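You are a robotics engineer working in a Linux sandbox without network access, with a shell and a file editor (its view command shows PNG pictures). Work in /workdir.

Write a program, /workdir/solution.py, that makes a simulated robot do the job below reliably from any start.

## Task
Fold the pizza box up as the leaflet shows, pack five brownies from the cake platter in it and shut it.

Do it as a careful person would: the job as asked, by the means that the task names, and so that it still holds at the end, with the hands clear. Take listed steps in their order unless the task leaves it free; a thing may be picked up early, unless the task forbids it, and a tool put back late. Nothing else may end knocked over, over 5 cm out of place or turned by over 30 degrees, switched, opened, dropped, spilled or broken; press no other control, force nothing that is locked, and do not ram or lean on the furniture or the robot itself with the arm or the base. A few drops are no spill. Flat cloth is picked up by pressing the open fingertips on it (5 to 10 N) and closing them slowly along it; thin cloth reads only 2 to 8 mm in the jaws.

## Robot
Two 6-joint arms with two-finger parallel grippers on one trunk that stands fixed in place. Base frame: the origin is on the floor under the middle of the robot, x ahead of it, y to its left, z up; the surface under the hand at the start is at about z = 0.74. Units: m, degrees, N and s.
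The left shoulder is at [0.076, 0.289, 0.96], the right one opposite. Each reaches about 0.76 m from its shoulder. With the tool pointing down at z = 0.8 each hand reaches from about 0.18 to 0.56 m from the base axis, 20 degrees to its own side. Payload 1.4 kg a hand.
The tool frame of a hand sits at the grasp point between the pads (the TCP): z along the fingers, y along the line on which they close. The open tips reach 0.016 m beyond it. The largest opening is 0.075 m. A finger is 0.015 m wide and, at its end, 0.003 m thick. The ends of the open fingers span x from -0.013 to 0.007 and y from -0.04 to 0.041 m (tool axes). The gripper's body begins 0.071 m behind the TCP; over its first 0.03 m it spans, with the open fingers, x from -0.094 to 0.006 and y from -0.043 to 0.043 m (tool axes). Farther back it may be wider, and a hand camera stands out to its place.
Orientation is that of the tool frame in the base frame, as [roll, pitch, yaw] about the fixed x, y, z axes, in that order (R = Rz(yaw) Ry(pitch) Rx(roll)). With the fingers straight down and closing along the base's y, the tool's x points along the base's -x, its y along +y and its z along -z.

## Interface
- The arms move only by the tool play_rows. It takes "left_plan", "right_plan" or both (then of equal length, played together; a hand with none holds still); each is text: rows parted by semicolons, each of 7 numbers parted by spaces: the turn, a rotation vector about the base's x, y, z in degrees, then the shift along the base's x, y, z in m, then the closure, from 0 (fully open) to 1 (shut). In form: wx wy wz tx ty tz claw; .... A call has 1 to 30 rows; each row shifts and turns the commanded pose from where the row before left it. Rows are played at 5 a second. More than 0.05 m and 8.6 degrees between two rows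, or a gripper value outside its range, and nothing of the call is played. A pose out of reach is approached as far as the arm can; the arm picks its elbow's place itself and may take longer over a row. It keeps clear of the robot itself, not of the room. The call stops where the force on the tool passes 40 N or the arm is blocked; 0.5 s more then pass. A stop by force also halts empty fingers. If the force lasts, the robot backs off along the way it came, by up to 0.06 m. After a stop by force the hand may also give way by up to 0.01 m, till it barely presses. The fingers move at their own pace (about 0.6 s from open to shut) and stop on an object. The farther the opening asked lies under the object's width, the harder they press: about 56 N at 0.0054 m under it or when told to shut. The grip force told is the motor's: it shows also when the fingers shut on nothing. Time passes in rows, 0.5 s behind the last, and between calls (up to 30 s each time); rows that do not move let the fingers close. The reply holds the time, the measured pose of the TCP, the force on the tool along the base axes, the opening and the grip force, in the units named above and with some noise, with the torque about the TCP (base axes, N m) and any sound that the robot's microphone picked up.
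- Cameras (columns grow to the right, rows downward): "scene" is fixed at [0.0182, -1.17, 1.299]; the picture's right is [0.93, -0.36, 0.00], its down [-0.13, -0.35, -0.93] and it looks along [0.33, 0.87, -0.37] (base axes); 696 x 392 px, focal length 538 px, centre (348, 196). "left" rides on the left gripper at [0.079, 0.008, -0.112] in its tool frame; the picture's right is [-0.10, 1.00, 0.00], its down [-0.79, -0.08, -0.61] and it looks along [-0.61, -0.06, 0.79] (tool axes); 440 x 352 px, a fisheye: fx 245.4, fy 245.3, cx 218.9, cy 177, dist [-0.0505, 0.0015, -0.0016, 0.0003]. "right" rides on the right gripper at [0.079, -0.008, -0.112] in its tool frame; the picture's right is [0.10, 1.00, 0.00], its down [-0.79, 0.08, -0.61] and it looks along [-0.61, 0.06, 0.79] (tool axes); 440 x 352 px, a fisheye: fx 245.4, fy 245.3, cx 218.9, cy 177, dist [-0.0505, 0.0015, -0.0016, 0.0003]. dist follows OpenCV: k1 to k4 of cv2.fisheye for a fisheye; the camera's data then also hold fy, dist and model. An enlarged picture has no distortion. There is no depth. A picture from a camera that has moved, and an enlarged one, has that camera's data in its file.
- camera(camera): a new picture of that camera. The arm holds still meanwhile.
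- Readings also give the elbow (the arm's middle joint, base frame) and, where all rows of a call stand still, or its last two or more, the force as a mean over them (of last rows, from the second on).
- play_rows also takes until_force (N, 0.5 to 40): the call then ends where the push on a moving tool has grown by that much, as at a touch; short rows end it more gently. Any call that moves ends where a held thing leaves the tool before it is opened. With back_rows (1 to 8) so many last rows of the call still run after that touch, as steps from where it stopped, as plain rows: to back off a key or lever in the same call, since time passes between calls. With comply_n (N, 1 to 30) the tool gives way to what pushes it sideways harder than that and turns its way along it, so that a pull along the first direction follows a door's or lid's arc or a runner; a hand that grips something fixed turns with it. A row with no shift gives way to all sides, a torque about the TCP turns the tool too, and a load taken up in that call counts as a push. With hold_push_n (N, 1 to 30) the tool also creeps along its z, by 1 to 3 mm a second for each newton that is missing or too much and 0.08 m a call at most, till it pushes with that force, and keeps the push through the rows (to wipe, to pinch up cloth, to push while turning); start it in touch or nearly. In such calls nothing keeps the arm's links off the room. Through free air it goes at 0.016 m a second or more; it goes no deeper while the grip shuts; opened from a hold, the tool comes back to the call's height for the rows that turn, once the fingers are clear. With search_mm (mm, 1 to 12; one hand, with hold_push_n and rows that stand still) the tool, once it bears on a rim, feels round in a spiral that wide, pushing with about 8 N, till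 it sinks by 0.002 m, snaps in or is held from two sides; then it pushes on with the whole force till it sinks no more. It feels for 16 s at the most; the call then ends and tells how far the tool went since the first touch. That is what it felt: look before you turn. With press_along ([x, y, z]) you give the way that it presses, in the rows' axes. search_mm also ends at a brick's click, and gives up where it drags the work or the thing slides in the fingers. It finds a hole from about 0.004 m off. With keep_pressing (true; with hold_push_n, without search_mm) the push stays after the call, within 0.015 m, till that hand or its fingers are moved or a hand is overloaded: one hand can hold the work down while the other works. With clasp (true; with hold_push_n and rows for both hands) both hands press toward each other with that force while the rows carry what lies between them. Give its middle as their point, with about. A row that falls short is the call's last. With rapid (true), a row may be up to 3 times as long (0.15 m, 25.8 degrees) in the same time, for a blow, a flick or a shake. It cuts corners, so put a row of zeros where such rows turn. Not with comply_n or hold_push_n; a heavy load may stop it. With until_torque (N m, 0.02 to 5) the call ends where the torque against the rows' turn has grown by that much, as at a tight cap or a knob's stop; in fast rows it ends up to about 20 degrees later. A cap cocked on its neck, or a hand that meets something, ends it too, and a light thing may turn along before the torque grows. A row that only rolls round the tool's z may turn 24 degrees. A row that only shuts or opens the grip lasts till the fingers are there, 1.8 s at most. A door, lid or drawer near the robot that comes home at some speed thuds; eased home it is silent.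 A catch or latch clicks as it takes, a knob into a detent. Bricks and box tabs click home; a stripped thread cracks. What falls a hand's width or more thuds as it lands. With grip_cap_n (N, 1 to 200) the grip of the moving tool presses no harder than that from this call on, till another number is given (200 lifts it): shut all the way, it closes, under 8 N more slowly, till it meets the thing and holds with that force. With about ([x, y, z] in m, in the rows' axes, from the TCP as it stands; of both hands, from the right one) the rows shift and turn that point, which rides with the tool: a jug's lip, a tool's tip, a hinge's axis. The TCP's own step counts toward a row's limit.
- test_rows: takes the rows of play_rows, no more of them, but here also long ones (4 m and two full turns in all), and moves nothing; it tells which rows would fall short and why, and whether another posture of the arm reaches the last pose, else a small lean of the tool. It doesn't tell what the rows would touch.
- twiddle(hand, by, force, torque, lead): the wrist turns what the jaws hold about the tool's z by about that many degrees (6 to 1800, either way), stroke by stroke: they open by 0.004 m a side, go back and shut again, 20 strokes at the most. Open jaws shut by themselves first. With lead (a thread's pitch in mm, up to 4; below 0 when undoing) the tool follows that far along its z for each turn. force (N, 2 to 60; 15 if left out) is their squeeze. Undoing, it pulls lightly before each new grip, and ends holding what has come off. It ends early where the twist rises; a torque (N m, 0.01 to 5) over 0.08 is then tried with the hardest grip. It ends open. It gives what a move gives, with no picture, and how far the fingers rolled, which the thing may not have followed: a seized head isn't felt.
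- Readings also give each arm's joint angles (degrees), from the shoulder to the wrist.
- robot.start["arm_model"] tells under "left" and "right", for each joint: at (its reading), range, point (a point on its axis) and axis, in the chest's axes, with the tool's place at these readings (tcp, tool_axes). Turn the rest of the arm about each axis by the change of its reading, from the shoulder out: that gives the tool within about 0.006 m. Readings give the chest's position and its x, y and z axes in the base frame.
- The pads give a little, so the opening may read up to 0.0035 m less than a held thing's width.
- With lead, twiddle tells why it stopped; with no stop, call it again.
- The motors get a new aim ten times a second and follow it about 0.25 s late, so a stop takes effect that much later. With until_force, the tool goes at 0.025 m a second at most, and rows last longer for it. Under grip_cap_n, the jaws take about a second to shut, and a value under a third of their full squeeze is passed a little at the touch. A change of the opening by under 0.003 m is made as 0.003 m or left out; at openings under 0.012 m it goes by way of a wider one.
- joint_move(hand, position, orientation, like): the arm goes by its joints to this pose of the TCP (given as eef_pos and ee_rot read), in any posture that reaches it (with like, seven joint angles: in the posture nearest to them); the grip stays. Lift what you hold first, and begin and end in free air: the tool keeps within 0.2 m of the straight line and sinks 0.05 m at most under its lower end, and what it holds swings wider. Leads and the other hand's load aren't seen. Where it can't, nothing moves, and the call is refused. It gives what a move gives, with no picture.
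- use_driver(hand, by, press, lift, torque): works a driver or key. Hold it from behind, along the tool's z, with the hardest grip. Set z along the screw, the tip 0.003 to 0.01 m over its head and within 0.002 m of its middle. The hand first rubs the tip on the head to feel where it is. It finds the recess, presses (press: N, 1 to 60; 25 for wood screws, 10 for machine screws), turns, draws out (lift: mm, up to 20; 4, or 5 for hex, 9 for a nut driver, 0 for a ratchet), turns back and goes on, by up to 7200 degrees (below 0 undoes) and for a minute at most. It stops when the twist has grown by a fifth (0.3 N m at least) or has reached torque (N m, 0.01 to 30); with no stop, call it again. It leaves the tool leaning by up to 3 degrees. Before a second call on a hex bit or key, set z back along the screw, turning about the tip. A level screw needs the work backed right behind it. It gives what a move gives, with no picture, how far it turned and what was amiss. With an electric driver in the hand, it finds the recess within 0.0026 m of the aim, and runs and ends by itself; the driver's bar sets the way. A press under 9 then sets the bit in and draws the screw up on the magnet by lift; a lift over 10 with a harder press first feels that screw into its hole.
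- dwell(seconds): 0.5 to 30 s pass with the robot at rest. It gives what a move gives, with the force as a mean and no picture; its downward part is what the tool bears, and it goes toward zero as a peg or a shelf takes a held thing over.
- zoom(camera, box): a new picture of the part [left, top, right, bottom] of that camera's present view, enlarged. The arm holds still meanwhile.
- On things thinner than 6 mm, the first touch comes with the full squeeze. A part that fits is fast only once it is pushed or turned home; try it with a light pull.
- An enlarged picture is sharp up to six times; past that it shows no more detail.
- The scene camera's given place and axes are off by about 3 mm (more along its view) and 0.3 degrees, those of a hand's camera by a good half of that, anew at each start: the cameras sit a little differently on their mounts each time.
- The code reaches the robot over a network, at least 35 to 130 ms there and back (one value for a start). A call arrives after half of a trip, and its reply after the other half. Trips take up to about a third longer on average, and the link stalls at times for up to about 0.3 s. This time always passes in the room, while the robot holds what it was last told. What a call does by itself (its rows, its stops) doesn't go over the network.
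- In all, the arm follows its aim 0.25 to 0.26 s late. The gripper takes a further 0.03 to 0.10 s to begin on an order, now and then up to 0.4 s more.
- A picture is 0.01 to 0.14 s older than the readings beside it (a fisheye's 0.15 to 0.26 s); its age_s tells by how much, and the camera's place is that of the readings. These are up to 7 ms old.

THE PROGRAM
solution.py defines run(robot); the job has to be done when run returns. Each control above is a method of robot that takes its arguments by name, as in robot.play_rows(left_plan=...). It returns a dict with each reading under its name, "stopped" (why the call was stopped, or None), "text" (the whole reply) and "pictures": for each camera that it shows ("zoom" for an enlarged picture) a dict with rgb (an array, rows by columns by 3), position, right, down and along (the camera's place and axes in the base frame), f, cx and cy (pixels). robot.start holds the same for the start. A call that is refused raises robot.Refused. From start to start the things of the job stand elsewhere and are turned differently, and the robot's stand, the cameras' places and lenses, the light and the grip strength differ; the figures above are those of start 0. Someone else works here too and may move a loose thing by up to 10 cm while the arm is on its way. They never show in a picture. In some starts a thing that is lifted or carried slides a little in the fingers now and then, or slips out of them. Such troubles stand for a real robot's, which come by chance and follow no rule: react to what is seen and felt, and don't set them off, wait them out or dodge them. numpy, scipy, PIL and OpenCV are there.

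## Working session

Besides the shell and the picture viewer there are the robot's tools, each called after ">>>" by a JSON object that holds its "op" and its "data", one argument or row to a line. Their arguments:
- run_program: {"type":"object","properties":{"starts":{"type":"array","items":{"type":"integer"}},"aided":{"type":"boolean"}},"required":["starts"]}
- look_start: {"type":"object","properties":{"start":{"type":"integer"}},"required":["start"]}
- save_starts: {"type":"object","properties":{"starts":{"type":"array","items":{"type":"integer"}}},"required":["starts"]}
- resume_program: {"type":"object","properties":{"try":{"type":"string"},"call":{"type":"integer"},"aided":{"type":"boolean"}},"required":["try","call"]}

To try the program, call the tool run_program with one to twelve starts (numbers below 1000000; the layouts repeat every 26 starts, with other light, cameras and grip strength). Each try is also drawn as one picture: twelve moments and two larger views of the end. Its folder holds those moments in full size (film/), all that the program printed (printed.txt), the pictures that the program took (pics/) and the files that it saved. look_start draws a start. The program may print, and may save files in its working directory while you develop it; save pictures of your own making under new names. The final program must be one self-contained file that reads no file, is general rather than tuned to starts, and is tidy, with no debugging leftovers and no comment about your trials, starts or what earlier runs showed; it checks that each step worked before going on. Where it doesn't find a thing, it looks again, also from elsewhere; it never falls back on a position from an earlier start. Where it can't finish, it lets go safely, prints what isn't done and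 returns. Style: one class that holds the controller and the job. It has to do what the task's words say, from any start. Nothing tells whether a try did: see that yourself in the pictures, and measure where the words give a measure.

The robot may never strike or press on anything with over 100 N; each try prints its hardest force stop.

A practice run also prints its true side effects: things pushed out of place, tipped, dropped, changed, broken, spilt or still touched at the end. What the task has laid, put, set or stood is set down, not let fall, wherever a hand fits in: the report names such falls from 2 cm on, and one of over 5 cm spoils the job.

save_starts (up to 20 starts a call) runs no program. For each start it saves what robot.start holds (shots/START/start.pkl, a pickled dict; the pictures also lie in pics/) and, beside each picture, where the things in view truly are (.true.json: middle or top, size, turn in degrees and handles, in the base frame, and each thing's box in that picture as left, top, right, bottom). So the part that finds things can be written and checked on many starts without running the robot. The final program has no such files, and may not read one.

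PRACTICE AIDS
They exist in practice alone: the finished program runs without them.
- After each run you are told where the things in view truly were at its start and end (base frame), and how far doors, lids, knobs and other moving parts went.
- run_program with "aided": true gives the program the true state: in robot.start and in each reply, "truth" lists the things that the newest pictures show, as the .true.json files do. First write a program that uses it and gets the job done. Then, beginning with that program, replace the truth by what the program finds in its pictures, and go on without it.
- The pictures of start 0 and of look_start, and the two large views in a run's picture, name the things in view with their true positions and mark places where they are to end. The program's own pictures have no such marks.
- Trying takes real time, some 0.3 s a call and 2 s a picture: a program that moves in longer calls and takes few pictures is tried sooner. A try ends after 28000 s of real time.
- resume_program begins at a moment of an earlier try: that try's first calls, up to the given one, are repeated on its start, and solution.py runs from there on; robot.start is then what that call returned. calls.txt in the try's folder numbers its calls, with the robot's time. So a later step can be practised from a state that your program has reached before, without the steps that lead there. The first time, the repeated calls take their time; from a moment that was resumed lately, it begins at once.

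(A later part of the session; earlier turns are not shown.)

```bash
cd /workdir; cat src/d_job.py
```

```text
    # ------------------------------------------------------------ laying the box ready for a step

    def survey(self):
        """Find the blank and the platter, and calibrate both arms on the blank from several sides."""
        first = self.search('right', self.reading['pictures']['right'])
        self.reset(BOX, first, vec(0.03, 0.03, 0.1))
        for hand in HANDS:
            self.park(OTHER[hand])
            middle = SIDE[hand] * (self.state[BOX][1] - 0.09)
            for x, y, *pose in ((0.28, 0.05, 0.22, 0, -6), (0.33, 0.17, 0.16, -80, 0), (0.36, 0.05, 0.1, 35, 5)):
                self.overhead(hand, x, np.clip(middle + y, 0.03, 0.35), *pose)
                picture = self.look(hand)
                self.learn_fingertips(hand, picture)
                self.note_brownies(hand, picture)
        lain = self.state[BOX][0] if abs(self.state[BOX][0] - first[0]) < 0.04 else first[0]
        self.table_edge = lain - 0.146                     # the table is known to reach as far as the blank has lain
        self.platter_edge = lain + 0.2
        if len(self.loose) < 3:
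            self.seek_brownies()
        if not self.loose:
            raise GiveUp('no brownies are to be seen')
        self.platter_edge = np.median([brownie[0] for brownie in self.loose]) - 0.036

    def rim(self):
        """Points on the edges of all panels, in the box frame."""
        turns, shifts = fold_blank(self.state[FOLDS])
        return apply(turns[RIM_PANEL], RIM_POINT) + shifts[RIM_PANEL]

    def obstacles(self):
        return self.rim()[self.rim()[:, 2] > 0.008][::2]

    def room(self, places):
        """How many mm the box would have to spare at these places, toward the platter and the table's edge."""
        rim, (x, _, yaw) = self.rim()[::2], places.T
        far = (np.outer(np.cos(yaw), rim[:, 0]) - np.outer(np.sin(yaw), rim[:, 1]) - 0.008 * (rim[:, 2] > 0.012)).max(1)
        return 1000 * np.minimum(self.platter_edge - far - x + 0.004, x + np.minimum(0.1 * np.sin(yaw), 0) - self.table_edge - 0.035)

    def over_table(self, way):
        """How many mm the fingers keep off the platter and, where they are down on the table, off its edge."""
        x, _, z = np.moveaxis(way.tcp + TIP[2] * way.tool[..., 2] - TABLE * Z, -1, 0)
        half = (np.asarray(way.width) / 2 + 0.005) * np.abs(way.tool[..., 0, 1])
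        return 1000 * np.minimum(self.platter_edge - x - half + 0.5 * np.maximum(z - 0.03, 0), x - half - self.table_edge + (z > 0.008))

    def reach(self, hand, ways, places):
        """The least margin of a hand's waypoints, were the box at each of the places."""
        there = self.carried(stack(ways), places[:, None])
        return np.minimum(self.margin(hand, there), self.over_table(there)).min(1)

    def places(self, turning=True):
        """Where the box is and where else it might stand, with the effort of getting it there."""
        here = self.state[BOX]
        places = np.array([here, *product(np.arange(self.platter_edge - 0.12, self.table_edge + 0.04, -0.012), np.arange(-0.1, 0.21, 0.05),
                                          np.radians(range(-21, 22, 7)) if turning else here[2:])])
        places = places[(self.room(places) > 0) | np.all(places == here, 1)]
        effort = np.abs(places - here) @ [15, 10, 2] + np.any(places != here, 1) + 0.2 * np.maximum(12 - self.room(places), 0)
        return places, effort + np.abs(places - BENCH) @ [70, 45, 25]

    def plan(self, choices, places=None, effort=0):
        """The best of the choices, where the box is or else at one of the places: its score, itself and the place."""
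        places, best = self.state[None, BOX].copy() if places is None else places, (-np.inf,)
        for choice in sorted(choices, key=lambda choice: choice.cost):
            if 12 - choice.cost - np.min(effort) > best[0]:
                phases = choice.phases()
                margin = self.reach(choice.hand, phases[0][:1] + [way for phase in phases for way in phase[::-5]], places)
                scores = np.minimum(np.minimum(margin, 12), 3 * margin) - choice.cost - effort
                best = max(best, (scores.max(), choice, places[scores.argmax()]), key=lambda entry: entry[0])
        return best

    def arrange(self, choices, braced=False):
        """Pick one of the choices, move the box to where that is in reach, and bring the hands to their posts."""
        for attempt in range(5):
            score, choice, place = self.plan(choices)
            if score < -4 - 3 * attempt:
                self.let_go()
                self.make_way(choices)
                continue
            self.glide(choice.hand, choice.phases()[0][0])
            self.look(choice.hand)
            if np.linalg.norm((self.state[BOX] - place) * [1, 1, 0.2]) > 0.025:
                self.let_go()
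            elif not braced or self.bracing or self.brace(OTHER[choice.hand]):
                return choice
        raise GiveUp('the box cannot be brought to where it can be worked on')

    def make_way(self, choices):
        """Move the box to where one of the choices is in reach: by a side that is up, or else with a finger on it."""
        handles = [side for side in SIDES if self.angle(side) > 40]
        target = self.plan(choices, *self.places(bool(handles)))[2]
        movers = ([choice for side in handles for choice in self.side_choices(self.grip_phases, side)] if handles else
                  [Choice(0.1 * pitch + 20 * np.hypot(*spot), hand, partial(self.drag_phases, vec(*spot, CARD), turn(X, -SIDE[hand] * pitch) @ attitude(pitch=pitch)))
                   for hand, spot, pitch in product(HANDS, product((0, -0.05, 0.05), (0, -0.06, 0.06)), (0, 12, 24))])
        mover = self.plan([choice._replace(cost=choice.cost + self.strain(choice.hand, choice.phases()[1][-1], target[None])[0])
                           for choice in movers])[1]
        self.glide(mover.hand, mover.phases()[0][0])
        self.look(mover.hand)
        if not handles:
            self.drag(mover, target)
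        elif self.grip_side(mover):
            self.take_along(mover.hand, choices)
            self.release(mover.hand)
        self.look(mover.hand)

    def strain(self, hand, way, places):
        """A cost for the places that a hand can barely follow the box to."""
        return 2 * np.maximum(6 - self.reach(hand, [way], places), 0)

    def take_along(self, hand, choices):
        """Slide the box that a hand grips to the best place for one of the choices, and tell which that is."""
        places, effort = self.places()
        _, choice, place = self.plan(choices, places, effort + self.strain(hand, self.aim[hand], places))
        if np.any(place != self.state[BOX]):
            path = np.linspace(self.state[BOX], place, 4)[1:]
            self.move({hand: [self.carried(self.aim[hand], stop) for stop in path]}, step=0.02, still=1)
            self.state[BOX] = place
            self.disturb(0.004, 2)
        return choice

    def release(self, hand):
        """Open the jaws a little and lift them off the standing panel that they grip."""
        way = self.aim[hand]._replace(width=0.03, wrench=np.zeros(6))
        self.settle({hand: [way, way._replace(tcp=way.tcp - 0.04 * way.tool[:, 2]), lifted(way, 0.085)]}, 0.03)
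        self.disturb(0.002, 1)

    def drag_phases(self, spot, tool):
        """Waypoints to come over a spot of the box's floor, and to press on it with the shut fingers."""
        at = partial(self.way, tool=tool, width=0)
        return [[at(spot + up * Z) for up in (0.1, 0.02)],
                [at(spot + up * Z) for up in (0.012, 0.006, 0)] + [at(spot, force=-press * Z) for press in (3, 6, 10)]]

    def drag(self, choice, place):
        """Slide the flat blank to a place with a finger on it."""
        hand, (above, down) = choice.hand, choice.phases()
        self.settle({hand: above}, 0.01)
        self.move({hand: down})
        start, shift = self.true_pose(hand, loaded=True)[0], np.r_[(place - self.state[BOX])[:2], 0]
        pull = 5.5 * shift / (np.linalg.norm(shift) + 0.002) - 10 * Z
        pulling = down[-1]._replace(wrench=np.r_[pull, cross(down[-1].tool @ TIP, pull)])
        self.move({hand: [pulling, pulling._replace(tcp=pulling.tcp + 1.08 * shift)]}, step=0.014, still=2)
        end = pulling._replace(tcp=self.true_pose(hand, loaded=True)[0], wrench=0.5 * down[-1].wrench)
        self.settle({hand: [end, lifted(end, 0.006), lifted(end, 0.11)._replace(width=OPEN)]}, 0.03)
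        self.state[BOX][:2] += (end.tcp - start)[:2]
        self.disturb(0.008, 4)

    def brace_way(self, hand):
        return self.way(vec(-0.015, 0.078 * SIDE[hand], CARD), attitude(roll=-18 * SIDE[hand]), 0, force=-20 * Z)

    def brace(self, hand):
        """Hold the box's floor down with a hand's shut fingers. Tells whether they got there."""
        way = self.brace_way(hand)
        if self.settle({hand: self.over_the_box(hand, lifted(way, 0.02))}, 0.008, step=0.06, by_joints=True):
            self.move({hand: [lifted(way, height) for height in (0.012, 0.006, 0)]
                       + [way._replace(wrench=share * way.wrench) for share in (0.15, 0.35, 0.65, 1)]})
            self.bracing.add(hand)
            self.disturb(0.002, 0.5)
            self.observe(OTHER[hand], self.snap(OTHER[hand]))
        return hand in self.bracing

    def let_go(self):
        """Lift the hand that holds the box down, if one does."""
        for hand in self.bracing:
            way = self.aim[hand]._replace(tcp=self.true_pose(hand, loaded=True)[0])
            self.settle({hand: [self.aim[hand]._replace(wrench=0.4 * way.wrench), lifted(way, 0.006), lifted(way, 0.1)]}, 0.03)
            self.disturb(0.002, 0.5)
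        self.bracing.clear()
```

```bash
cd /workdir; cat src/e_two.py
```

```text
    # ------------------------------------------------------------ lifting a panel off the table

    def pinch_way(self, hinge, along, tool, lean=0.0, width=OPEN, press=0, up=0.0, squeeze=0.0):
        """The jaws are astride of a panel that lies nearly flat, with the inner fingertip on the panel's parent."""
        panel = PANELS[hinge]
        inset = OPEN - 0.0045 - BREADTH[hinge] * cos(self.angle(hinge))
        spot = panel.hinge + along * np.abs(cross(panel.outward, Z)) - inset * panel.outward + (CARD + up) * Z
        return self.way(spot, turn(cross(panel.outward, Z), lean) @ tool, width - squeeze,
                        TIP - np.sign(tool[:, 1] @ panel.outward) * (width / 2 + 0.001) * Y,
                        -press * (Z + 0.1 * (lean > 3) * panel.outward))

    def pinch_phases(self, hinge, along, tool):
        """Waypoints to come over a flat panel, to press beside its crease, and to come away after leaning over."""
        at = partial(self.pinch_way, hinge, along, tool)
        return [[at(up=0.085), at(up=0.012)], [at(up=up) for up in (0.008, 0.004, 0)] + [at(press=press) for press in (5, 11, 17, 24)],
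                [at(35, 0.07, 7)], [at(35, press=3), at(35, up=0.006), at(17, up=0.03), at(up=0.085)]]

    def pinch(self, choice):
        """Lift a panel's edge: catch it with the outer fingertip, and lean the hand over on the inner one."""
        hand, (above, down, ease, away), (hinge, _, tool) = choice.hand, choice.phases(), choice.phases.args
        at, rest, breadth = partial(self.pinch_way, *choice.phases.args), self.angle(hinge), BREADTH[hinge]
        self.settle({hand: above[1:]}, 0.0025)
        self.move({hand: down}, still=1)
        tilt = 0
        if rest < 7:
            tilt = -2.2 - np.degrees(self.in_box(hand, TIP)[1][2, 1]) * np.sign(tool[:, 1] @ PANELS[hinge].outward)
            self.move({hand: [at(tilt, press=24)]}, still=1)
        self.move({hand: [at(tilt, 0.071, 24, squeeze=0.013)]}, still=2, grip_cap_n=7)
        inset, share = self.width(hand) - breadth * cos(rest), np.arange(1, 9) / 8
        height = np.minimum(breadth * sin(rest) + inset * sin(35 * share), 0.8 * breadth)
        widths = inset * cos(35 * share) + np.sqrt(breadth ** 2 - height ** 2)
        asked = np.maximum(0.058 - 0.014 * share, 0.051) if rest < 7 else widths - 0.004 * (1 + share)
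        self.move({hand: [at(lean, width, 24, squeeze=width - goal) for lean, width, goal in zip(35 * share, widths, asked)]},
                  step=0.05, grip_cap_n=4.5 if rest < 7 else 3)
        self.settle({hand: ease + away}, 0.03, grip_cap_n=200)
        self.disturb(0.004, 1.5)
        self.expect(hinge, max(rest, 0) + 12, 12)
        self.look(hand)

    # ------------------------------------------------------------ the sides

    @staticmethod
    def side_choices(phases, side, pitches=(0, 12, 25)):
        """Ways to work on a side: with either hand, somewhere along it, the tool leaning toward the hand's own side."""
        return [Choice(15 * abs(along) + 0.08 * pitch + (yaw == 90 * SIDE[hand]), hand,
                       partial(phases, side, along, turn(X, -SIDE[hand] * pitch) @ attitude(yaw)))
                for hand, along, yaw, pitch in product(HANDS, (0, 0.035, -0.035, 0.07, -0.07), (90, -90), pitches)]

    def side_way(self, side, along, tool, angle, depth, moment=0, press=2):
        """The shut jaws hold a side at an angle, their tips so far from its crease."""
        panel = PANELS[side]
        swing = turn(cross(panel.outward, Z), angle - 90)
        way = self.way(panel.hinge + along * Y + CARD / 2 * Z + depth * swing[:, 2], swing @ tool, 0, force=-press * Z)
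        return way._replace(wrench=way.wrench + np.r_[NONE, moment * self.box_frame()[1] @ cross(panel.outward, Z)])

    def grip_phases(self, side, along, tool):
        """Waypoints to come astride of a side whose edge is off the table, and to shut the jaws, which stands it up."""
        panel, rest = PANELS[side], self.angle(side)
        edge, height = BREADTH[side] * cos(rest) + 0.01, np.clip(BREADTH[side] * sin(rest) - 0.019, 0.004, 0.02)

        def at(share, up=0.0, press=0):
            width = share * min(edge + 0.014, OPEN)
            return self.way(panel.hinge + along * Y + (0.003 + share * (edge - 0.003)) * panel.outward + (height + up) * Z,
                            turn(cross(Z, panel.outward), np.clip(50 - rest, 0, 9)) @ tool, width,
                            TIP + np.sign(tool[:, 1] @ panel.outward) * width / 2 * Y, -press * Z)

        return [[at(1, 0.09), at(1, 0.04), at(1)], [at(share, press=6) for share in np.linspace(5 / 6, 0, 6)]
                + [self.side_way(side, along, tool, 90, height + 0.004, press=6)]]

    def twist_side_phases(self, side, along, tool, depth=0.02):
        """Waypoints to turn a gripped side over till its ears meet the floor, and to stand it up again."""
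        at = partial(self.side_way, side, along, tool, depth=depth)
        return [[at(angle, moment=np.interp(angle, (90, 125, 150), (0.1, 0.25, 0.5))) for angle in np.linspace(90, 150, 7)],
                [at(angle) for angle in (130, 110, 90)]]

    def grip_side(self, choice):
        """Take hold of a side and tell whether that worked."""
        hand, (above, shut) = choice.hand, choice.phases()
        self.settle({hand: above[1:2]}, 0.003)
        self.move({hand: above[2:]}, step=0.02, still=1)
        self.move({hand: shut}, still=2, grip_cap_n=200)
        self.disturb(0.006, 2)
        if self.layers(hand) == 1:
            self.aim[hand] = self.side_way(*choice.phases.args, 90, self.depth(hand), press=6)
            self.move({hand: [self.side_way(*choice.phases.args, 90, self.depth(hand))]})
            return True
        self.release(hand)
        self.expect(choice.phases.args[0], self.angle(choice.phases.args[0]) + 10, 12)
        return False

    def depth(self, hand):
        """How far the fingertips are over the crease of the upright side that they grip."""
        return self.in_box(hand, TIP)[0][2] - CARD / 2

    def layers(self, hand):
        """How many layers of card a hand's shut jaws hold."""
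        return np.searchsorted([0.001, 0.0036, 0.009], self.width(hand))

    def twist_side(self, side, then):
        """Grip a side, turn it over so far that it springs back upright, and leave the box ready for what comes then."""
        places, effort = self.places()
        grips = [grip for grip in self.side_choices(self.grip_phases, side) if self.plan([grip])[0] > -8] or self.side_choices(self.grip_phases, side)
        twists = [grip._replace(phases=partial(self.twist_side_phases, *grip.phases.args)) for grip in grips]
        twist = self.plan(twists, places, effort)[1]
        grip = self.arrange([grips[twists.index(twist)]._replace(cost=-8)])
        if self.grip_side(grip):
            depth = self.depth(grip.hand)
            self.take_along(grip.hand, [twist])
            over, back = twist.phases(depth=depth)
            self.move({grip.hand: over}, still=3)
            self.move({grip.hand: back}, still=1)
            self.expect(side, 80, 4)
            if self.layers(grip.hand) == 1:
                self.take_along(grip.hand, then)
            else:
                self.expect(side, 65, 18)
            self.release(grip.hand)
            for ear in EARS:
                if PANELS[ear].parent == side:
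                    self.expect(ear, -15, 12)
        self.look(grip.hand)

    def fold_sides(self):
        """The side comes first whose edge is best within reach, and that lets the other one be brought there."""
        sides = SIDES[::1 if self.table_edge < 0.205 else -1]
        pinches = [self.side_choices(self.pinch_phases, side, (0,)) for side in sides]
        for side, choices, then in zip(sides, pinches, (pinches[1], self.wall_choices())):
            for _ in range(9):
                if self.angle(side) < 22:
                    self.pinch(self.arrange(choices))
                elif self.angle(side) < 71:
                    self.twist_side(side, then)
            if self.angle(side) < 66:
                raise GiveUp('the %s does not stay up' % side)

    # ------------------------------------------------------------ the ears

    def posed(self, name, angles):
        """Rotation and shift that take a panel from the flat blank into the box frame, with some hinges at these angles."""
        folds = self.state[FOLDS].copy()
        folds[[HINGES.index(hinge) for hinge in angles]] = np.radians(list(angles.values()))
        return (part[NAMES.index(name)] for part in fold_blank(folds))

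    def behind(self, ear, angle, tool, off=0.0, push=0.0):
        """The waypoint at which the shut fingers touch the back of an ear, 4 cm from its crease."""
        panel, (rotation, shift) = PANELS[ear], self.posed(ear, {ear: angle})
        tip, back = rotation @ (panel.hinge + 0.04 * panel.outward) + shift, -rotation[:, 2]
        normals, distances = finger_faces(0)
        edge = (RIM_POINT[RIM_PANEL == NAMES.index(ear)] @ rotation.T + shift - tip) @ tool + TIP
        rates = normals @ (back @ tool)
        crossings = (edge @ normals.T - distances) / np.where(np.abs(rates) < 1e-6, 1e-6, rates)
        enter, leave = np.where(rates > -1e-6, crossings, -1).max(1), np.where(rates > -1e-6, 1, crossings).min(1)
        clear = max([np.abs(back @ tool) @ vec(0.008, 0.003, 0), *leave[leave > enter]])
        return self.way(tip + (clear + CARD / 2 + off) * back, tool, 0, force=-push * back)

    def ear_phases(self, ear, pitch):
        """Waypoints to come down behind an ear, to push it right over, and to let it spring back."""
        start, sense = self.angle(ear), np.sign(PANELS[ear].hinge[:2]).prod()

        def at(angle, off=0.0, push=0.0):
            return self.behind(ear, angle, turn(Y, -pitch) @ attitude(sense * np.interp(angle, (30, 150), (0, 60))), off, push)

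        down = at(start - min(2 * self.doubt(ear), 20), 0.012)
        return [[lifted(down, 0.08), lifted(down, 0.04), down],
                [at(angle, push=np.interp(angle, (0, 160), (0.5, 1.5))) for angle in np.linspace(start, 162, 13)],
                [at(140, 0.003), at(115, 0.006), at(95, 0.009), lifted(at(95, 0.009), 0.08)]]

    def fold_ear(self, ear):
        """Push an ear in with one hand, while the other holds the box down."""
        hand = 'left' if 'front' in ear else 'right'
        if hand in self.bracing:
            self.let_go()
        choices = [Choice(0.15 * pitch, hand, partial(self.ear_phases, ear, pitch)) for pitch in (0, 12, 24)]
        above, over, back = self.arrange(choices, braced=True).phases()
        self.settle({hand: above[1:2]}, 0.004)
        self.move({hand: above[2:] + over}, step=0.025, still=2)
        self.settle({hand: back}, 0.03)
        self.disturb(0.003, 1)
        self.expect(ear, 80, 20)
        self.look(hand)

    def fold_ears(self):
        for ear in EARS * 3:
            if self.angle(ear) < 65:
                self.fold_ear(ear)
        if min(map(self.angle, EARS)) < 55:
            raise GiveUp('an ear does not stay folded in')

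    def inspect(self, guesses):
        """Look at the whole box from above, and measure the hinges that have a guess (angle, spread) anew."""
        self.let_go()
        self.glide('left', self.way(vec(0, 0.13, 0.15), attitude(-80), OPEN))
        for hinge, guess in guesses.items():
            self.expect(hinge, *guess)
        self.look('left')
        for hinge in guesses:
            if self.doubt(hinge) > 5:
                self.expect(hinge, self.angle(hinge), 4.5)
```

```bash
cd /workdir; cat src/f_wall.py
```

```text
    # ------------------------------------------------------------ the front wall

    def wall_way(self, finger, y, z, lean, width, push=0, lift=0, squeeze=0, x=-16):
        """The tip of the outer (1) or inner (-1) finger is at y, z across the front wall. Lengths are in mm."""
        return self.way(vec(x, y, z) / 1000, turn(X, -lean) @ attitude(), (width - squeeze) / 1000,
                        TIP + finger * width / 2000 * Y, vec(0, -push, lift))

    def wall_choices(self):
        return [Choice(0, 'left', lambda: self.pinch_phases('inner wall', -0.022, attitude()) + self.hook_phases() + self.roll_phases())]

    def lift_inner_wall(self):
        """Pinch the inner wall till its edge stays off the table, so that a finger can get under it."""
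        for _ in range(5):
            if self.angle('wall top') + self.angle('inner wall') < 13:
                self.expect('wall top', 2, 2)
                self.pinch(self.arrange([Choice(0, 'left', partial(self.pinch_phases, 'inner wall', -0.022, attitude()))]))

    def hook_phases(self):
        """Waypoints to get under the inner wall, to draw it over till the wall's top is creased, and to let go."""
        at = partial(self.wall_way, -1, x=-8)
        return [[at(222, 60, 40, 0), at(220, 10, 40, 0)],
                [at(218, 3, 40, 0), at(218, 3, 40, 0, 0, -2), at(217, 3, 40, 0, 0, -2), at(214, 3, 40, 0, 1, -1), at(201, 5, 40, 0, 2.5),
                 at(197, 30, 20, 0, 2.5), at(186, 54, -5, 0, 2, -0.5), at(161, 75, -20, 0, 1.6, -1), at(132, 82, -24, 0, 1.3, -1)],
                [at(112, 78, -24, 0, 1.2, -1.3), at(101, 74, -15, 0, 1.2, -1.8), at(94, 68, 5, 30, 1.1, -2.2), at(93, 66, 10, 34, 1.1, -2.2)],
                [at(104, 82, 10, 30), at(135, 105, 10, 30), at(160, 125, 10, 30)]]

    def roll_phases(self):
        """Waypoints to raise the front wall, to bring the inner wall down over the ears, to squeeze it home and to let go."""
        outer, inner = partial(self.wall_way, 1), partial(self.wall_way, -1)
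        return [[outer(215, 85, 48, 75), outer(190, 30, 48, 75), outer(168, 12, 48, 75)],
                [outer(141, 14, 48, 75, 0.5, 0.5), outer(134, 27, 48, 75, 1.5, 1.8), outer(121, 37, 52, 75, 3, 1.5),
                 outer(110, 43, 58, 75, 3.5, 0.5)],
                [outer(110, 43, 58, 53, 3.3), inner(74, 80, 48, 54, 2.5, -1), inner(65, 60, 27, 56, 0, -5)],
                [inner(63, 50, 20, 52, -0.5, -10), inner(63, 48, 20, 52, -0.5, -16), inner(63, 46, 20, 52, -0.5, -22)],
                [inner(66, 38, 12, 42, -1.5, -5), inner(78, 24, 3, 28, 0, -3), inner(88, 20, 0, 16, 0, -2)],
                [inner(93, 19, 0, 10, 0, -2, 10)],
                [inner(85, 18, 0, 27), inner(85, 100, 0, 27)]]

    def lock_phases(self, across=-0.016):
        """Waypoints to come over the top of the rolled wall, to press it down, and to come away."""
        def at(z, press=0):
            return self.way(vec(across, 0.096, z), attitude(-90), 0, force=-press * Z)

        return [[at(0.1), at(0.07)], [at(0.06), at(0.055, 3), at(0.054, 10), at(0.054, 18), at(0.054, 27)], [at(0.056, 5), at(0.07), at(0.12)]]

    def face_wall(self, phases):
        """Have the right hand hold the box's floor down, and the left one stand ready at the front wall."""
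        return self.arrange([Choice(0, 'left', phases)], braced=True).phases()

    def hook(self):
        above, rise, over, away = self.face_wall(lambda: self.hook_phases() + self.roll_phases())[:4]
        if self.settle({'left': above}, 0.002) and self.move({'left': rise}, step=0.012):
            self.move({'left': over}, step=0.012, still=2)
        self.settle({'left': away}, 0.03, step=0.02)
        self.disturb(0.003, 1)
        for hinge, guess in (('front wall', (22, 14)), ('wall top', (45, 18)), ('inner wall', (2, 3))):
            self.expect(hinge, *guess)
        self.look('left')

    def roll(self):
        """Roll the wall over the ears. Tells whether its two layers have come together."""
        above, rise, over, press, down, home, away = self.face_wall(self.roll_phases)
        if self.settle({'left': above}, 0.003) and self.move({'left': rise + over}, step=0.008, still=1):
            for way in press + press[-1:] * 3:
                if self.in_box('left', TIP - self.width('left') / 2 * Y)[0][2] > 0.042:
                    self.move({'left': [way]}, step=0.008, still=6)
            for way in down:
                self.move({'left': [way]}, step=0.008, still=3)
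            for _ in range(3):
                self.move({'left': home}, still=12, grip_cap_n=200)
                if self.holds_wall():
                    break
        rolled = self.holds_wall()
        self.settle({'left': away}, 0.03)
        self.disturb(0.003, 1)
        for hinge, angle in (('front wall', 90), ('wall top', 72), ('inner wall', 107)):
            self.expect(hinge, *((angle, 3) if rolled else (48, 14)))
        return rolled

    def holds_wall(self):
        return 0.0065 < self.width('left') < 0.0102

    def lock(self):
        """Press the wall's top down till both tabs have clicked into their slots."""
        self.let_go()
        for across in (-0.016, 0.05, -0.05):
            above, down, away = self.arrange([Choice(0, 'left', partial(self.lock_phases, across))]).phases()
            if self.settle({'left': above[1:]}, 0.002):
                self.move({'left': down[:3]}, step=0.008, still=6)
                self.move({'left': down[3:]}, step=0.012, still=10)
            self.settle({'left': away}, 0.03)
            for hinge in ('wall top', 'inner wall'):
                self.expect(hinge, 90, 3)
            if self.clicks >= 2:
                return True
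        return False

    def fold_front_wall(self):
        self.clicks = 0
        for attempt in range(6):
            if attempt and self.angle('wall top') < 30:
                self.lift_inner_wall()
            if self.angle('wall top') < 30:
                self.hook()
            if self.angle('wall top') >= 30 and self.roll():
                for hinge in SIDES + EARS[2:]:
                    self.expect(hinge, 89, 2)
                if self.lock():
                    return
        raise GiveUp('the front wall does not lock')
```

```bash
cd /workdir; cat src/g_lid.py; cat src/i_shut.py src/z_run.py
```

```text
    # ------------------------------------------------------------ the back wall and the lid

    # For a panel as the blank lies flat: a point of its crease, the jaws astride of it, the corner of the jaws
    # that is nearest to the crease, and how far from the crease that corner grips.
    ASTRIDE = {
        'far back ear': (vec(0.146, -0.098, 0), turn(Y, 90) @ attitude(90), vec(-0.027, 0, -0.012), 0),
        'near back ear': (vec(-0.146, -0.098, 0), turn(Y, -90) @ attitude(90), vec(-0.027, 0, -0.012), 0),
        'far wing': (vec(0.092, -0.308, 0), turn(Z, 24) @ attitude(roll=90), vec(0.007, 0, 0.016), 0.025),
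        'near wing': (vec(-0.092, -0.308, 0), turn(Z, -24) @ turn(Y, 180) @ attitude(roll=90), vec(0.007, 0, 0.016), 0.025),
        'flap': (vec(0, -0.3457, 0), turn(Z, -25) @ attitude(roll=90), vec(0.002, 0, 0.016), 0.014),
    }

    def jaw_way(self, hinge, raised, twist, width, off=0.0, up=0.0, bent=None, pull=0):
        """The jaws are astride of a panel of the lid, which is twisted so far; off and up take them away from it."""
        crease, tool, lead, reach = self.ASTRIDE[hinge]
        rotation, shift = self.posed('lid', {'back wall': raised, 'lid': self.angle('lid') if bent is None else bent})
        swing = turn(cross(PANELS[hinge].outward, Z), twist)
        return self.way(rotation @ (crease + reach * swing @ PANELS[hinge].outward + up * Z) + shift, rotation @ swing @ tool,
                        width, lead + off * Z, -pull * rotation[:, 1], lead)

    def vee_way(self, hinge, raised, slant, width, gap=0.0, off=0.0, depth=0.03):
        """One finger is behind a panel's parent, gap away from it, and the other beyond the standing panel."""
        (crease, tool, lead, _), panel = self.ASTRIDE[hinge], PANELS[hinge]
        rotation, shift = self.posed(panel.parent, {'back wall': raised})
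        return self.way(rotation @ (crease - depth * panel.outward - (CARD / 2 + gap) * Z) + shift,
                        rotation @ turn(cross(panel.outward, Z), -slant) @ tool, width,
                        lead + vec(0, -np.sign(tool[2, 1]) * max(width, 0.006) / 2, off))

    def wall_grip(self, height=17, width=0.0, press=0):
        """The left hand's jaws are astride of the front wall, their tips so many mm up; it may hold the box down."""
        return self.way(vec(-16, 98, height) / 1000, attitude(), width, force=-press * Z, at=TIP - 0.06 * Y * (press > 5))

    def twist_phases(self, hinge, raised, bend):
        """Waypoints to grip a panel of the raised lid, to twist it over and back to where it rests, and to let go."""
        rest, settled = self.angle('back wall'), 0.6 * bend - 6
        first = 28 * (hinge == 'near wing')
        return [[self.jaw_way(hinge, rest, first, OPEN, 0.085, 0.04), self.jaw_way(hinge, rest, first, OPEN, 0.08)],
                [self.jaw_way(hinge, rest, first, 0.065)], [self.jaw_way(hinge, rest, first, 0)],
                [self.jaw_way(hinge, rest + (raised - rest) * min(2 * share, 1), first + share * (bend - first), 0)
                 for share in np.linspace(0, 1, 11)],
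                [self.jaw_way(hinge, raised + share * (rest - raised), bend + share * (settled - bend), 0) for share in (0.25, 0.5, 0.75, 1)],
                [self.jaw_way(hinge, rest, settled, 0.025, off) for off in (0, 0.04, 0.08)]]

    def squeeze_phases(self, hinge, raised):
        """Waypoints to come astride of a standing panel and its parent, to squeeze them flat and to let go."""
        rest, vee = self.angle('back wall'), partial(self.vee_way, hinge)
        slant, gap, depth = (55, 0.006, 0.03) if 'ear' in hinge else (0, 0.018, 0.056)
        return [[vee(rest, slant, OPEN, gap, off) for off in (0.078, 0.062)], [vee(rest, slant, OPEN, gap)],
                [vee((rest + raised) / 2, (slant + 48) / 2, OPEN), vee(raised, 48, OPEN)],
                [vee(raised, *step, depth=depth) for step in ((46, 0.062), (38, 0.052), (22, 0.038))]
                + [vee(raised, *step, depth=(depth + 0.03) / 2) for step in ((8, 0.022), (0, 0.008))],
                [vee(raised, 0, 0, depth=(depth + 0.03) / 2)],
                [vee(raised, 0, 0.03), vee(raised, 0, OPEN), vee((rest + raised) / 2, 0, OPEN), vee(rest, 0, OPEN, gap),
                 vee(rest, 0, OPEN, gap, 0.07)]]

    def take_box(self, height=17, opening=0.045):
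        """Grip the front wall with the left hand."""
        for _ in range(3):
            self.glide('left', self.wall_grip(100, opening))
            self.look('left')
            if self.settle({'left': [self.wall_grip(65, opening)]}, 0.003):
                self.move({'left': [self.wall_grip(height, opening)]}, step=0.02)
                self.move({'left': [self.wall_grip(height)]}, still=2, grip_cap_n=200)
                self.holding = self.holds_wall()
                if self.holding:
                    return
                self.leave_box(height, opening)
        raise GiveUp('the front wall cannot be gripped')

    def leave_box(self, height=17, opening=0.04):
        self.bracing.clear()
        self.holding = False
        self.settle({'left': [self.wall_grip(height), self.wall_grip(height, opening), self.wall_grip(75, opening)]}, 0.03, step=0.02)
        self.disturb(0.002, 0.5)

    def hold_still(self, press, height=17):
        """Have the left hand, which grips the front wall, bear down on the table."""
        self.move({'left': [self.wall_grip(height), self.wall_grip(height, press=press)]}, step=0.012)
        self.bracing.add('left')

    def present(self, x, y, yaw, tilt):
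        """Take the box that the left hand grips to a place, and stand it there, tipped on its front edge."""
        self.bracing.clear()
        self.state[TILT] = np.radians(max(tilt, 7))
        ways = [lifted(self.wall_grip(), 0.008)]
        self.state[BOX] = x, y, np.radians(yaw)
        self.settle({'left': ways + [lifted(self.wall_grip(), 0.008)]}, 0.004, step=0.025)
        self.reset(TILT, np.radians(tilt), np.radians(2 * (tilt > 0)))
        self.hold_still(3 if tilt else 14)
        self.disturb(0.006, 2)
        if not self.holds_wall():
            self.reset(TILT, 0, 0)
            self.leave_box()
            self.disturb(0.02, 6)
            self.take_box()
            self.present(x, y, yaw, tilt)

    def stand_back(self, x, y, height, tool=None):
        """Take the right hand in a straight line to a place that is clear of the lid."""
        self.settle({'right': [Way(vec(x, y, TABLE + height), self.aim['right'].tool if tool is None else tool, OPEN, np.zeros(6))]},
                    0.03, step=0.05)

    def peer(self, way):
        self.settle({'right': self.over_the_box('right', way) if self.angle('back wall') < 10 else [way]}, 0.01, step=0.05)
        self.observe('right', self.snap('right'))

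    def twist(self, hinge, raised, bend):
        """Grip a panel of the lid and bend it over."""
        for _ in range(3):
            self.peer(self.twist_phases(hinge, raised, bend)[0][0])
            near, around, grip, twist, back, away = self.twist_phases(hinge, raised, bend)
            self.settle({'right': near[1:] + around}, 0.004)
            self.move({'right': grip}, still=2)
            if self.layers('right') != 1:
                self.move({'right': around + near[1:]}, step=0.02)
                self.expect('back wall', self.angle('back wall'), 7)
                continue
            self.move({'right': twist}, step=0.02, still=2)
            held = self.layers('right') == 1
            self.move({'right': back + away}, step=0.02)
            self.expect(hinge, *((0.6 * bend - 12, 6) if held else (35, 20)))
            self.expect('back wall', self.angle('back wall'), 5)
            if held:
                return
        raise GiveUp('the %s cannot be gripped' % hinge)

    def squeeze(self, hinge, raised):
        """Squeeze a standing panel flat against its parent, so that it springs back to a right angle."""
        for _ in range(3):
            self.peer(self.squeeze_phases(hinge, raised)[0][0])
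            near, around, slant, close, flat, away = self.squeeze_phases(hinge, raised)
            self.settle({'right': near[1:] + around}, 0.004)
            self.move({'right': slant + close}, step=0.014)
            self.move({'right': flat}, still=3)
            held = self.layers('right') == 2
            self.settle({'right': away}, 0.03, step=0.025)
            self.expect(hinge, *((94, 4.5) if held else (65, 15)))
            if held:
                return
            self.disturb(0.006, 2)
        raise GiveUp('the %s does not stay folded in' % hinge)

    def lid_way(self, across, pitch, raised, bent, along, lean, off=0.0, push=0.0):
        """The shut fingers touch the lid's outer face, so far along it from its hinge."""
        rotation, shift = self.posed('lid', {'back wall': raised, 'lid': bent})
        spot, yaw = vec(across, -0.1525 - along, -CARD / 2 - 0.002 - off), np.interp(lean, (40, 70), (0, -20))
        return self.way(rotation @ spot + shift, turn(X, self.state[TILT] * 180 / np.pi) @ turn(Y, -pitch) @ attitude(yaw, roll=lean), 0,
                        force=push * (rotation[:, 2] + 0.5 * rotation[:, 1] * (bent < 60)))

    RISE = ((45, 0, 0.165, 72), (62, 3, 0.16, 70), (80, 8, 0.15, 68), (92, 17, 0.14, 64))     # as lid_way takes them

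    def raise_back_wall(self, x):
        """Tip the box, put a finger under its lid, let the box down again and push the lid upright."""
        at = partial(self.lid_way, -0.02, 0)
        for _ in range(3):
            self.glide('right', Way(vec(0.36, -0.33, TABLE + 0.26), attitude(-35, roll=72), 0, np.zeros(6)), 0.03)
            self.present(x, 0.16, 0, 32)
            raised = max(self.angle('back wall') - 4, -4)
            self.settle({'right': [at(raised, -2, along, 72, 0.035) for along in (0.275, 0.2)]}, 0.006, step=0.04)
            plans = {hand: [] for hand in HANDS}
            for tilt in np.linspace(32, 0, 6):
                self.reset(TILT, np.radians(tilt), 0)
                plans['left'].append(self.wall_grip(press=3))
                plans['right'].append(at(max(38 - 1.2 * tilt, raised), 0, 0.185, 72))
            self.move(plans, step=0.015)
            self.hold_still(14)
            self.move({'right': [at(*step, push=1) for step in self.RISE]}, step=0.02, still=2)
            self.settle({'right': [at(*step) for step in self.RISE[::-1]] + [at(24, 0, along, 72, 0.02) for along in (0.18, 0.27)]},
                        0.03, step=0.03)
            self.stand_back(0.33, -0.25, 0.32, attitude(-25, roll=50))
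            self.disturb(0.006, 2)
            self.expect('lid', -1, 2)
            self.expect('back wall', 24, 10)
            self.observe('right', self.snap('right'))
            if self.angle('back wall') > 14:
                return
        raise GiveUp('the back wall does not stay up')

    def fold_lid(self):
        """With the box in the left hand, crease the back wall, the wings and the flap."""
        x = np.clip(0.355, self.table_edge + 0.04, self.platter_edge - 0.14)
        self.take_box()
        self.present(x, 0.08, 0, 0)
        for ear in EARS[:2]:
            self.squeeze(ear, 0)
        self.raise_back_wall(x)
        self.present(x, 0.3, -22, 14)
        self.twist('far wing', 28, 168)
        self.stand_back(x - 0.065, -0.08, 0.31)
        self.present(x, 0.25, -10, 13)
        self.twist('near wing', 30, 168)
        self.stand_back(0.33, -0.24, 0.32, attitude(-25, roll=60))
        self.present(x, 0.14, 8, 6)
        self.twist('flap', 20, 123)
        self.squeeze('flap', 60)
        self.stand_back(0.36, -0.33, 0.26, attitude(-25, roll=70))
        self.present(max(0.29, self.platter_edge - 0.274), 0.12, 0, 0)
        self.leave_box()
        self.expect('back wall', 24, 7)

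    # ------------------------------------------------------------ shutting the lid

    def shut_phases(self, across, pitch, raised=88):
        """Waypoints to get under the lid, to stand it up, to ease off, to lead the wings and then the flap in,
        to press the lid down near its front edge and to come away."""
        rest, at = self.angle('back wall'), partial(self.lid_way, across, pitch)
        return [[at(rest, 0, 0.27, 72, 0.03), at(rest, 0, 0.165, 72, 0.022)],
                [at(*step, push=1) for step in ((rest + 8, 0, 0.165, 72), *self.RISE)],
                [at(90, 9, 0.14, 64, push=0.5)],
                [at(*step, push=2) for step in ((92, 28, 0.13, 58), (92, 42, 0.12, 50), (92, 55, 0.11, 40))],
                [at(*step, push=3) for step in ((raised + 2, 66, 0.105, 32), (raised, 76, 0.1, 27))]
                + [at(raised, 90, 0.1, 22, push=push) for push in (4, 8)],
                [at(90, 90, 0.1, 20, push=2), at(90, 90, 0.1, 18, 0.012), at(90, 90, 0.165, 12, 0.014)]
                + [at(90, 90, 0.165, 12, push=push) for push in (0, 5, 12)],
                [at(90, 90, 0.165, 12, off) for off in (0.004, 0.03, 0.12)]]

    def backstop(self, *steps):
        """Move the shut fingers of the left hand in front of the front wall, by steps of y and z in mm."""
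        self.settle({'left': [self.wall_way(0, y, z, 35, 0) for y, z in steps]}, 0.004, step=0.02)

    def lower_lid(self):
        """Push the lid over with the right hand, while the left one keeps the box from tipping and sliding."""
        choice = self.easiest([Choice(60 * abs(across) + 0.1 * pitch, 'right', partial(self.lid_path, across, pitch))
                               for across, pitch in product((0, 0.025, 0.05, -0.03, -0.06), (0, 12, 24))], False)
        self.park('right')
        self.take_box(28, 0.03)
        self.hold_still(12, 28)
        under, rise, ease, wings, _, press, away = self.shut_phases(*choice.phases.args)
        self.glide('right', lifted(under[0], 0.12))
        self.settle({'right': under}, 0.005)
        self.move({'right': rise + ease}, step=0.016, still=1)
        self.leave_box(28, 0.03)
        self.backstop((125, 70), (112, 27))
        self.move({'left': [self.wall_way(0, 106, 27, 35, 0)]}, step=0.01)
        for raised in (88, 82, 76):
            self.move({'right': wings}, step=0.012, still=1)
            flap = self.shut_phases(*choice.phases.args, raised)[4]
            self.move({'right': flap}, step=0.01, still=4)
            if self.in_box('right', TIP)[0][2] < 0.066:
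                break
            self.move({'right': flap[1::-1]}, step=0.014)
            wings = wings[-1:]
        self.backstop((135, 50), (230, 150))
        self.move({'right': press}, step=0.014, still=3)
        self.settle({'right': away}, 0.03, step=0.012)
        self.disturb(0.008, 3)

    def lid_path(self, across, pitch):
        return [way for phase in self.shut_phases(across, pitch) for way in (phase[0], phase[-1])]

    def shut(self):
        self.lower_lid()
        self.park('right')
        for hinge in ('back wall', 'far wing', 'near wing', 'flap'):
            self.expect(hinge, 90, 3)
        self.inspect({'lid': (80, 14)})
        if self.angle('back wall') + self.angle('lid') < 171:
            raise GiveUp('the lid does not stay shut')

    # ------------------------------------------------------------ the whole job

    def retire(self):
        """Let go of the box and take both hands out of the way."""
        self.move({'right': [self.aim['right']._replace(width=OPEN, wrench=np.zeros(6))]} if self.holding else
                  {hand: [self.aim[hand]] for hand in HANDS}, still=1, grip_cap_n=200)
        if self.holding:
            self.settle({'right': [lifted(self.aim['right'], 0.05)]}, 0.03)
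            self.park('right')
            self.reset(TILT, 0, 0)
            self.leave_box()
        self.let_go()
        for hand in HANDS:
            self.park(hand)

    def steps(self):
        return [('find the blank and the brownies', self.survey), ('fold the sides up', self.fold_sides),
                ('lift the edge of the inner wall', self.lift_inner_wall), ('fold the ears in', self.fold_ears),
                ('roll the front wall over the ears', self.fold_front_wall),
                ('crease the back wall, the wings and the flap', self.fold_lid), ('pack five brownies', self.pack),
                ('shut the lid', self.shut)]

    def run(self):
        steps = self.steps()
        try:
            while steps:
                steps[0][1]()
                del steps[0]
        except (GiveUp, self.robot.Refused) as trouble:
            print('Stopped: %s. Not done: %s.' % (trouble, '; '.join(name for name, _ in steps)))
        self.retire()


def run(robot):
    PizzaBoxJob(robot).run()
```

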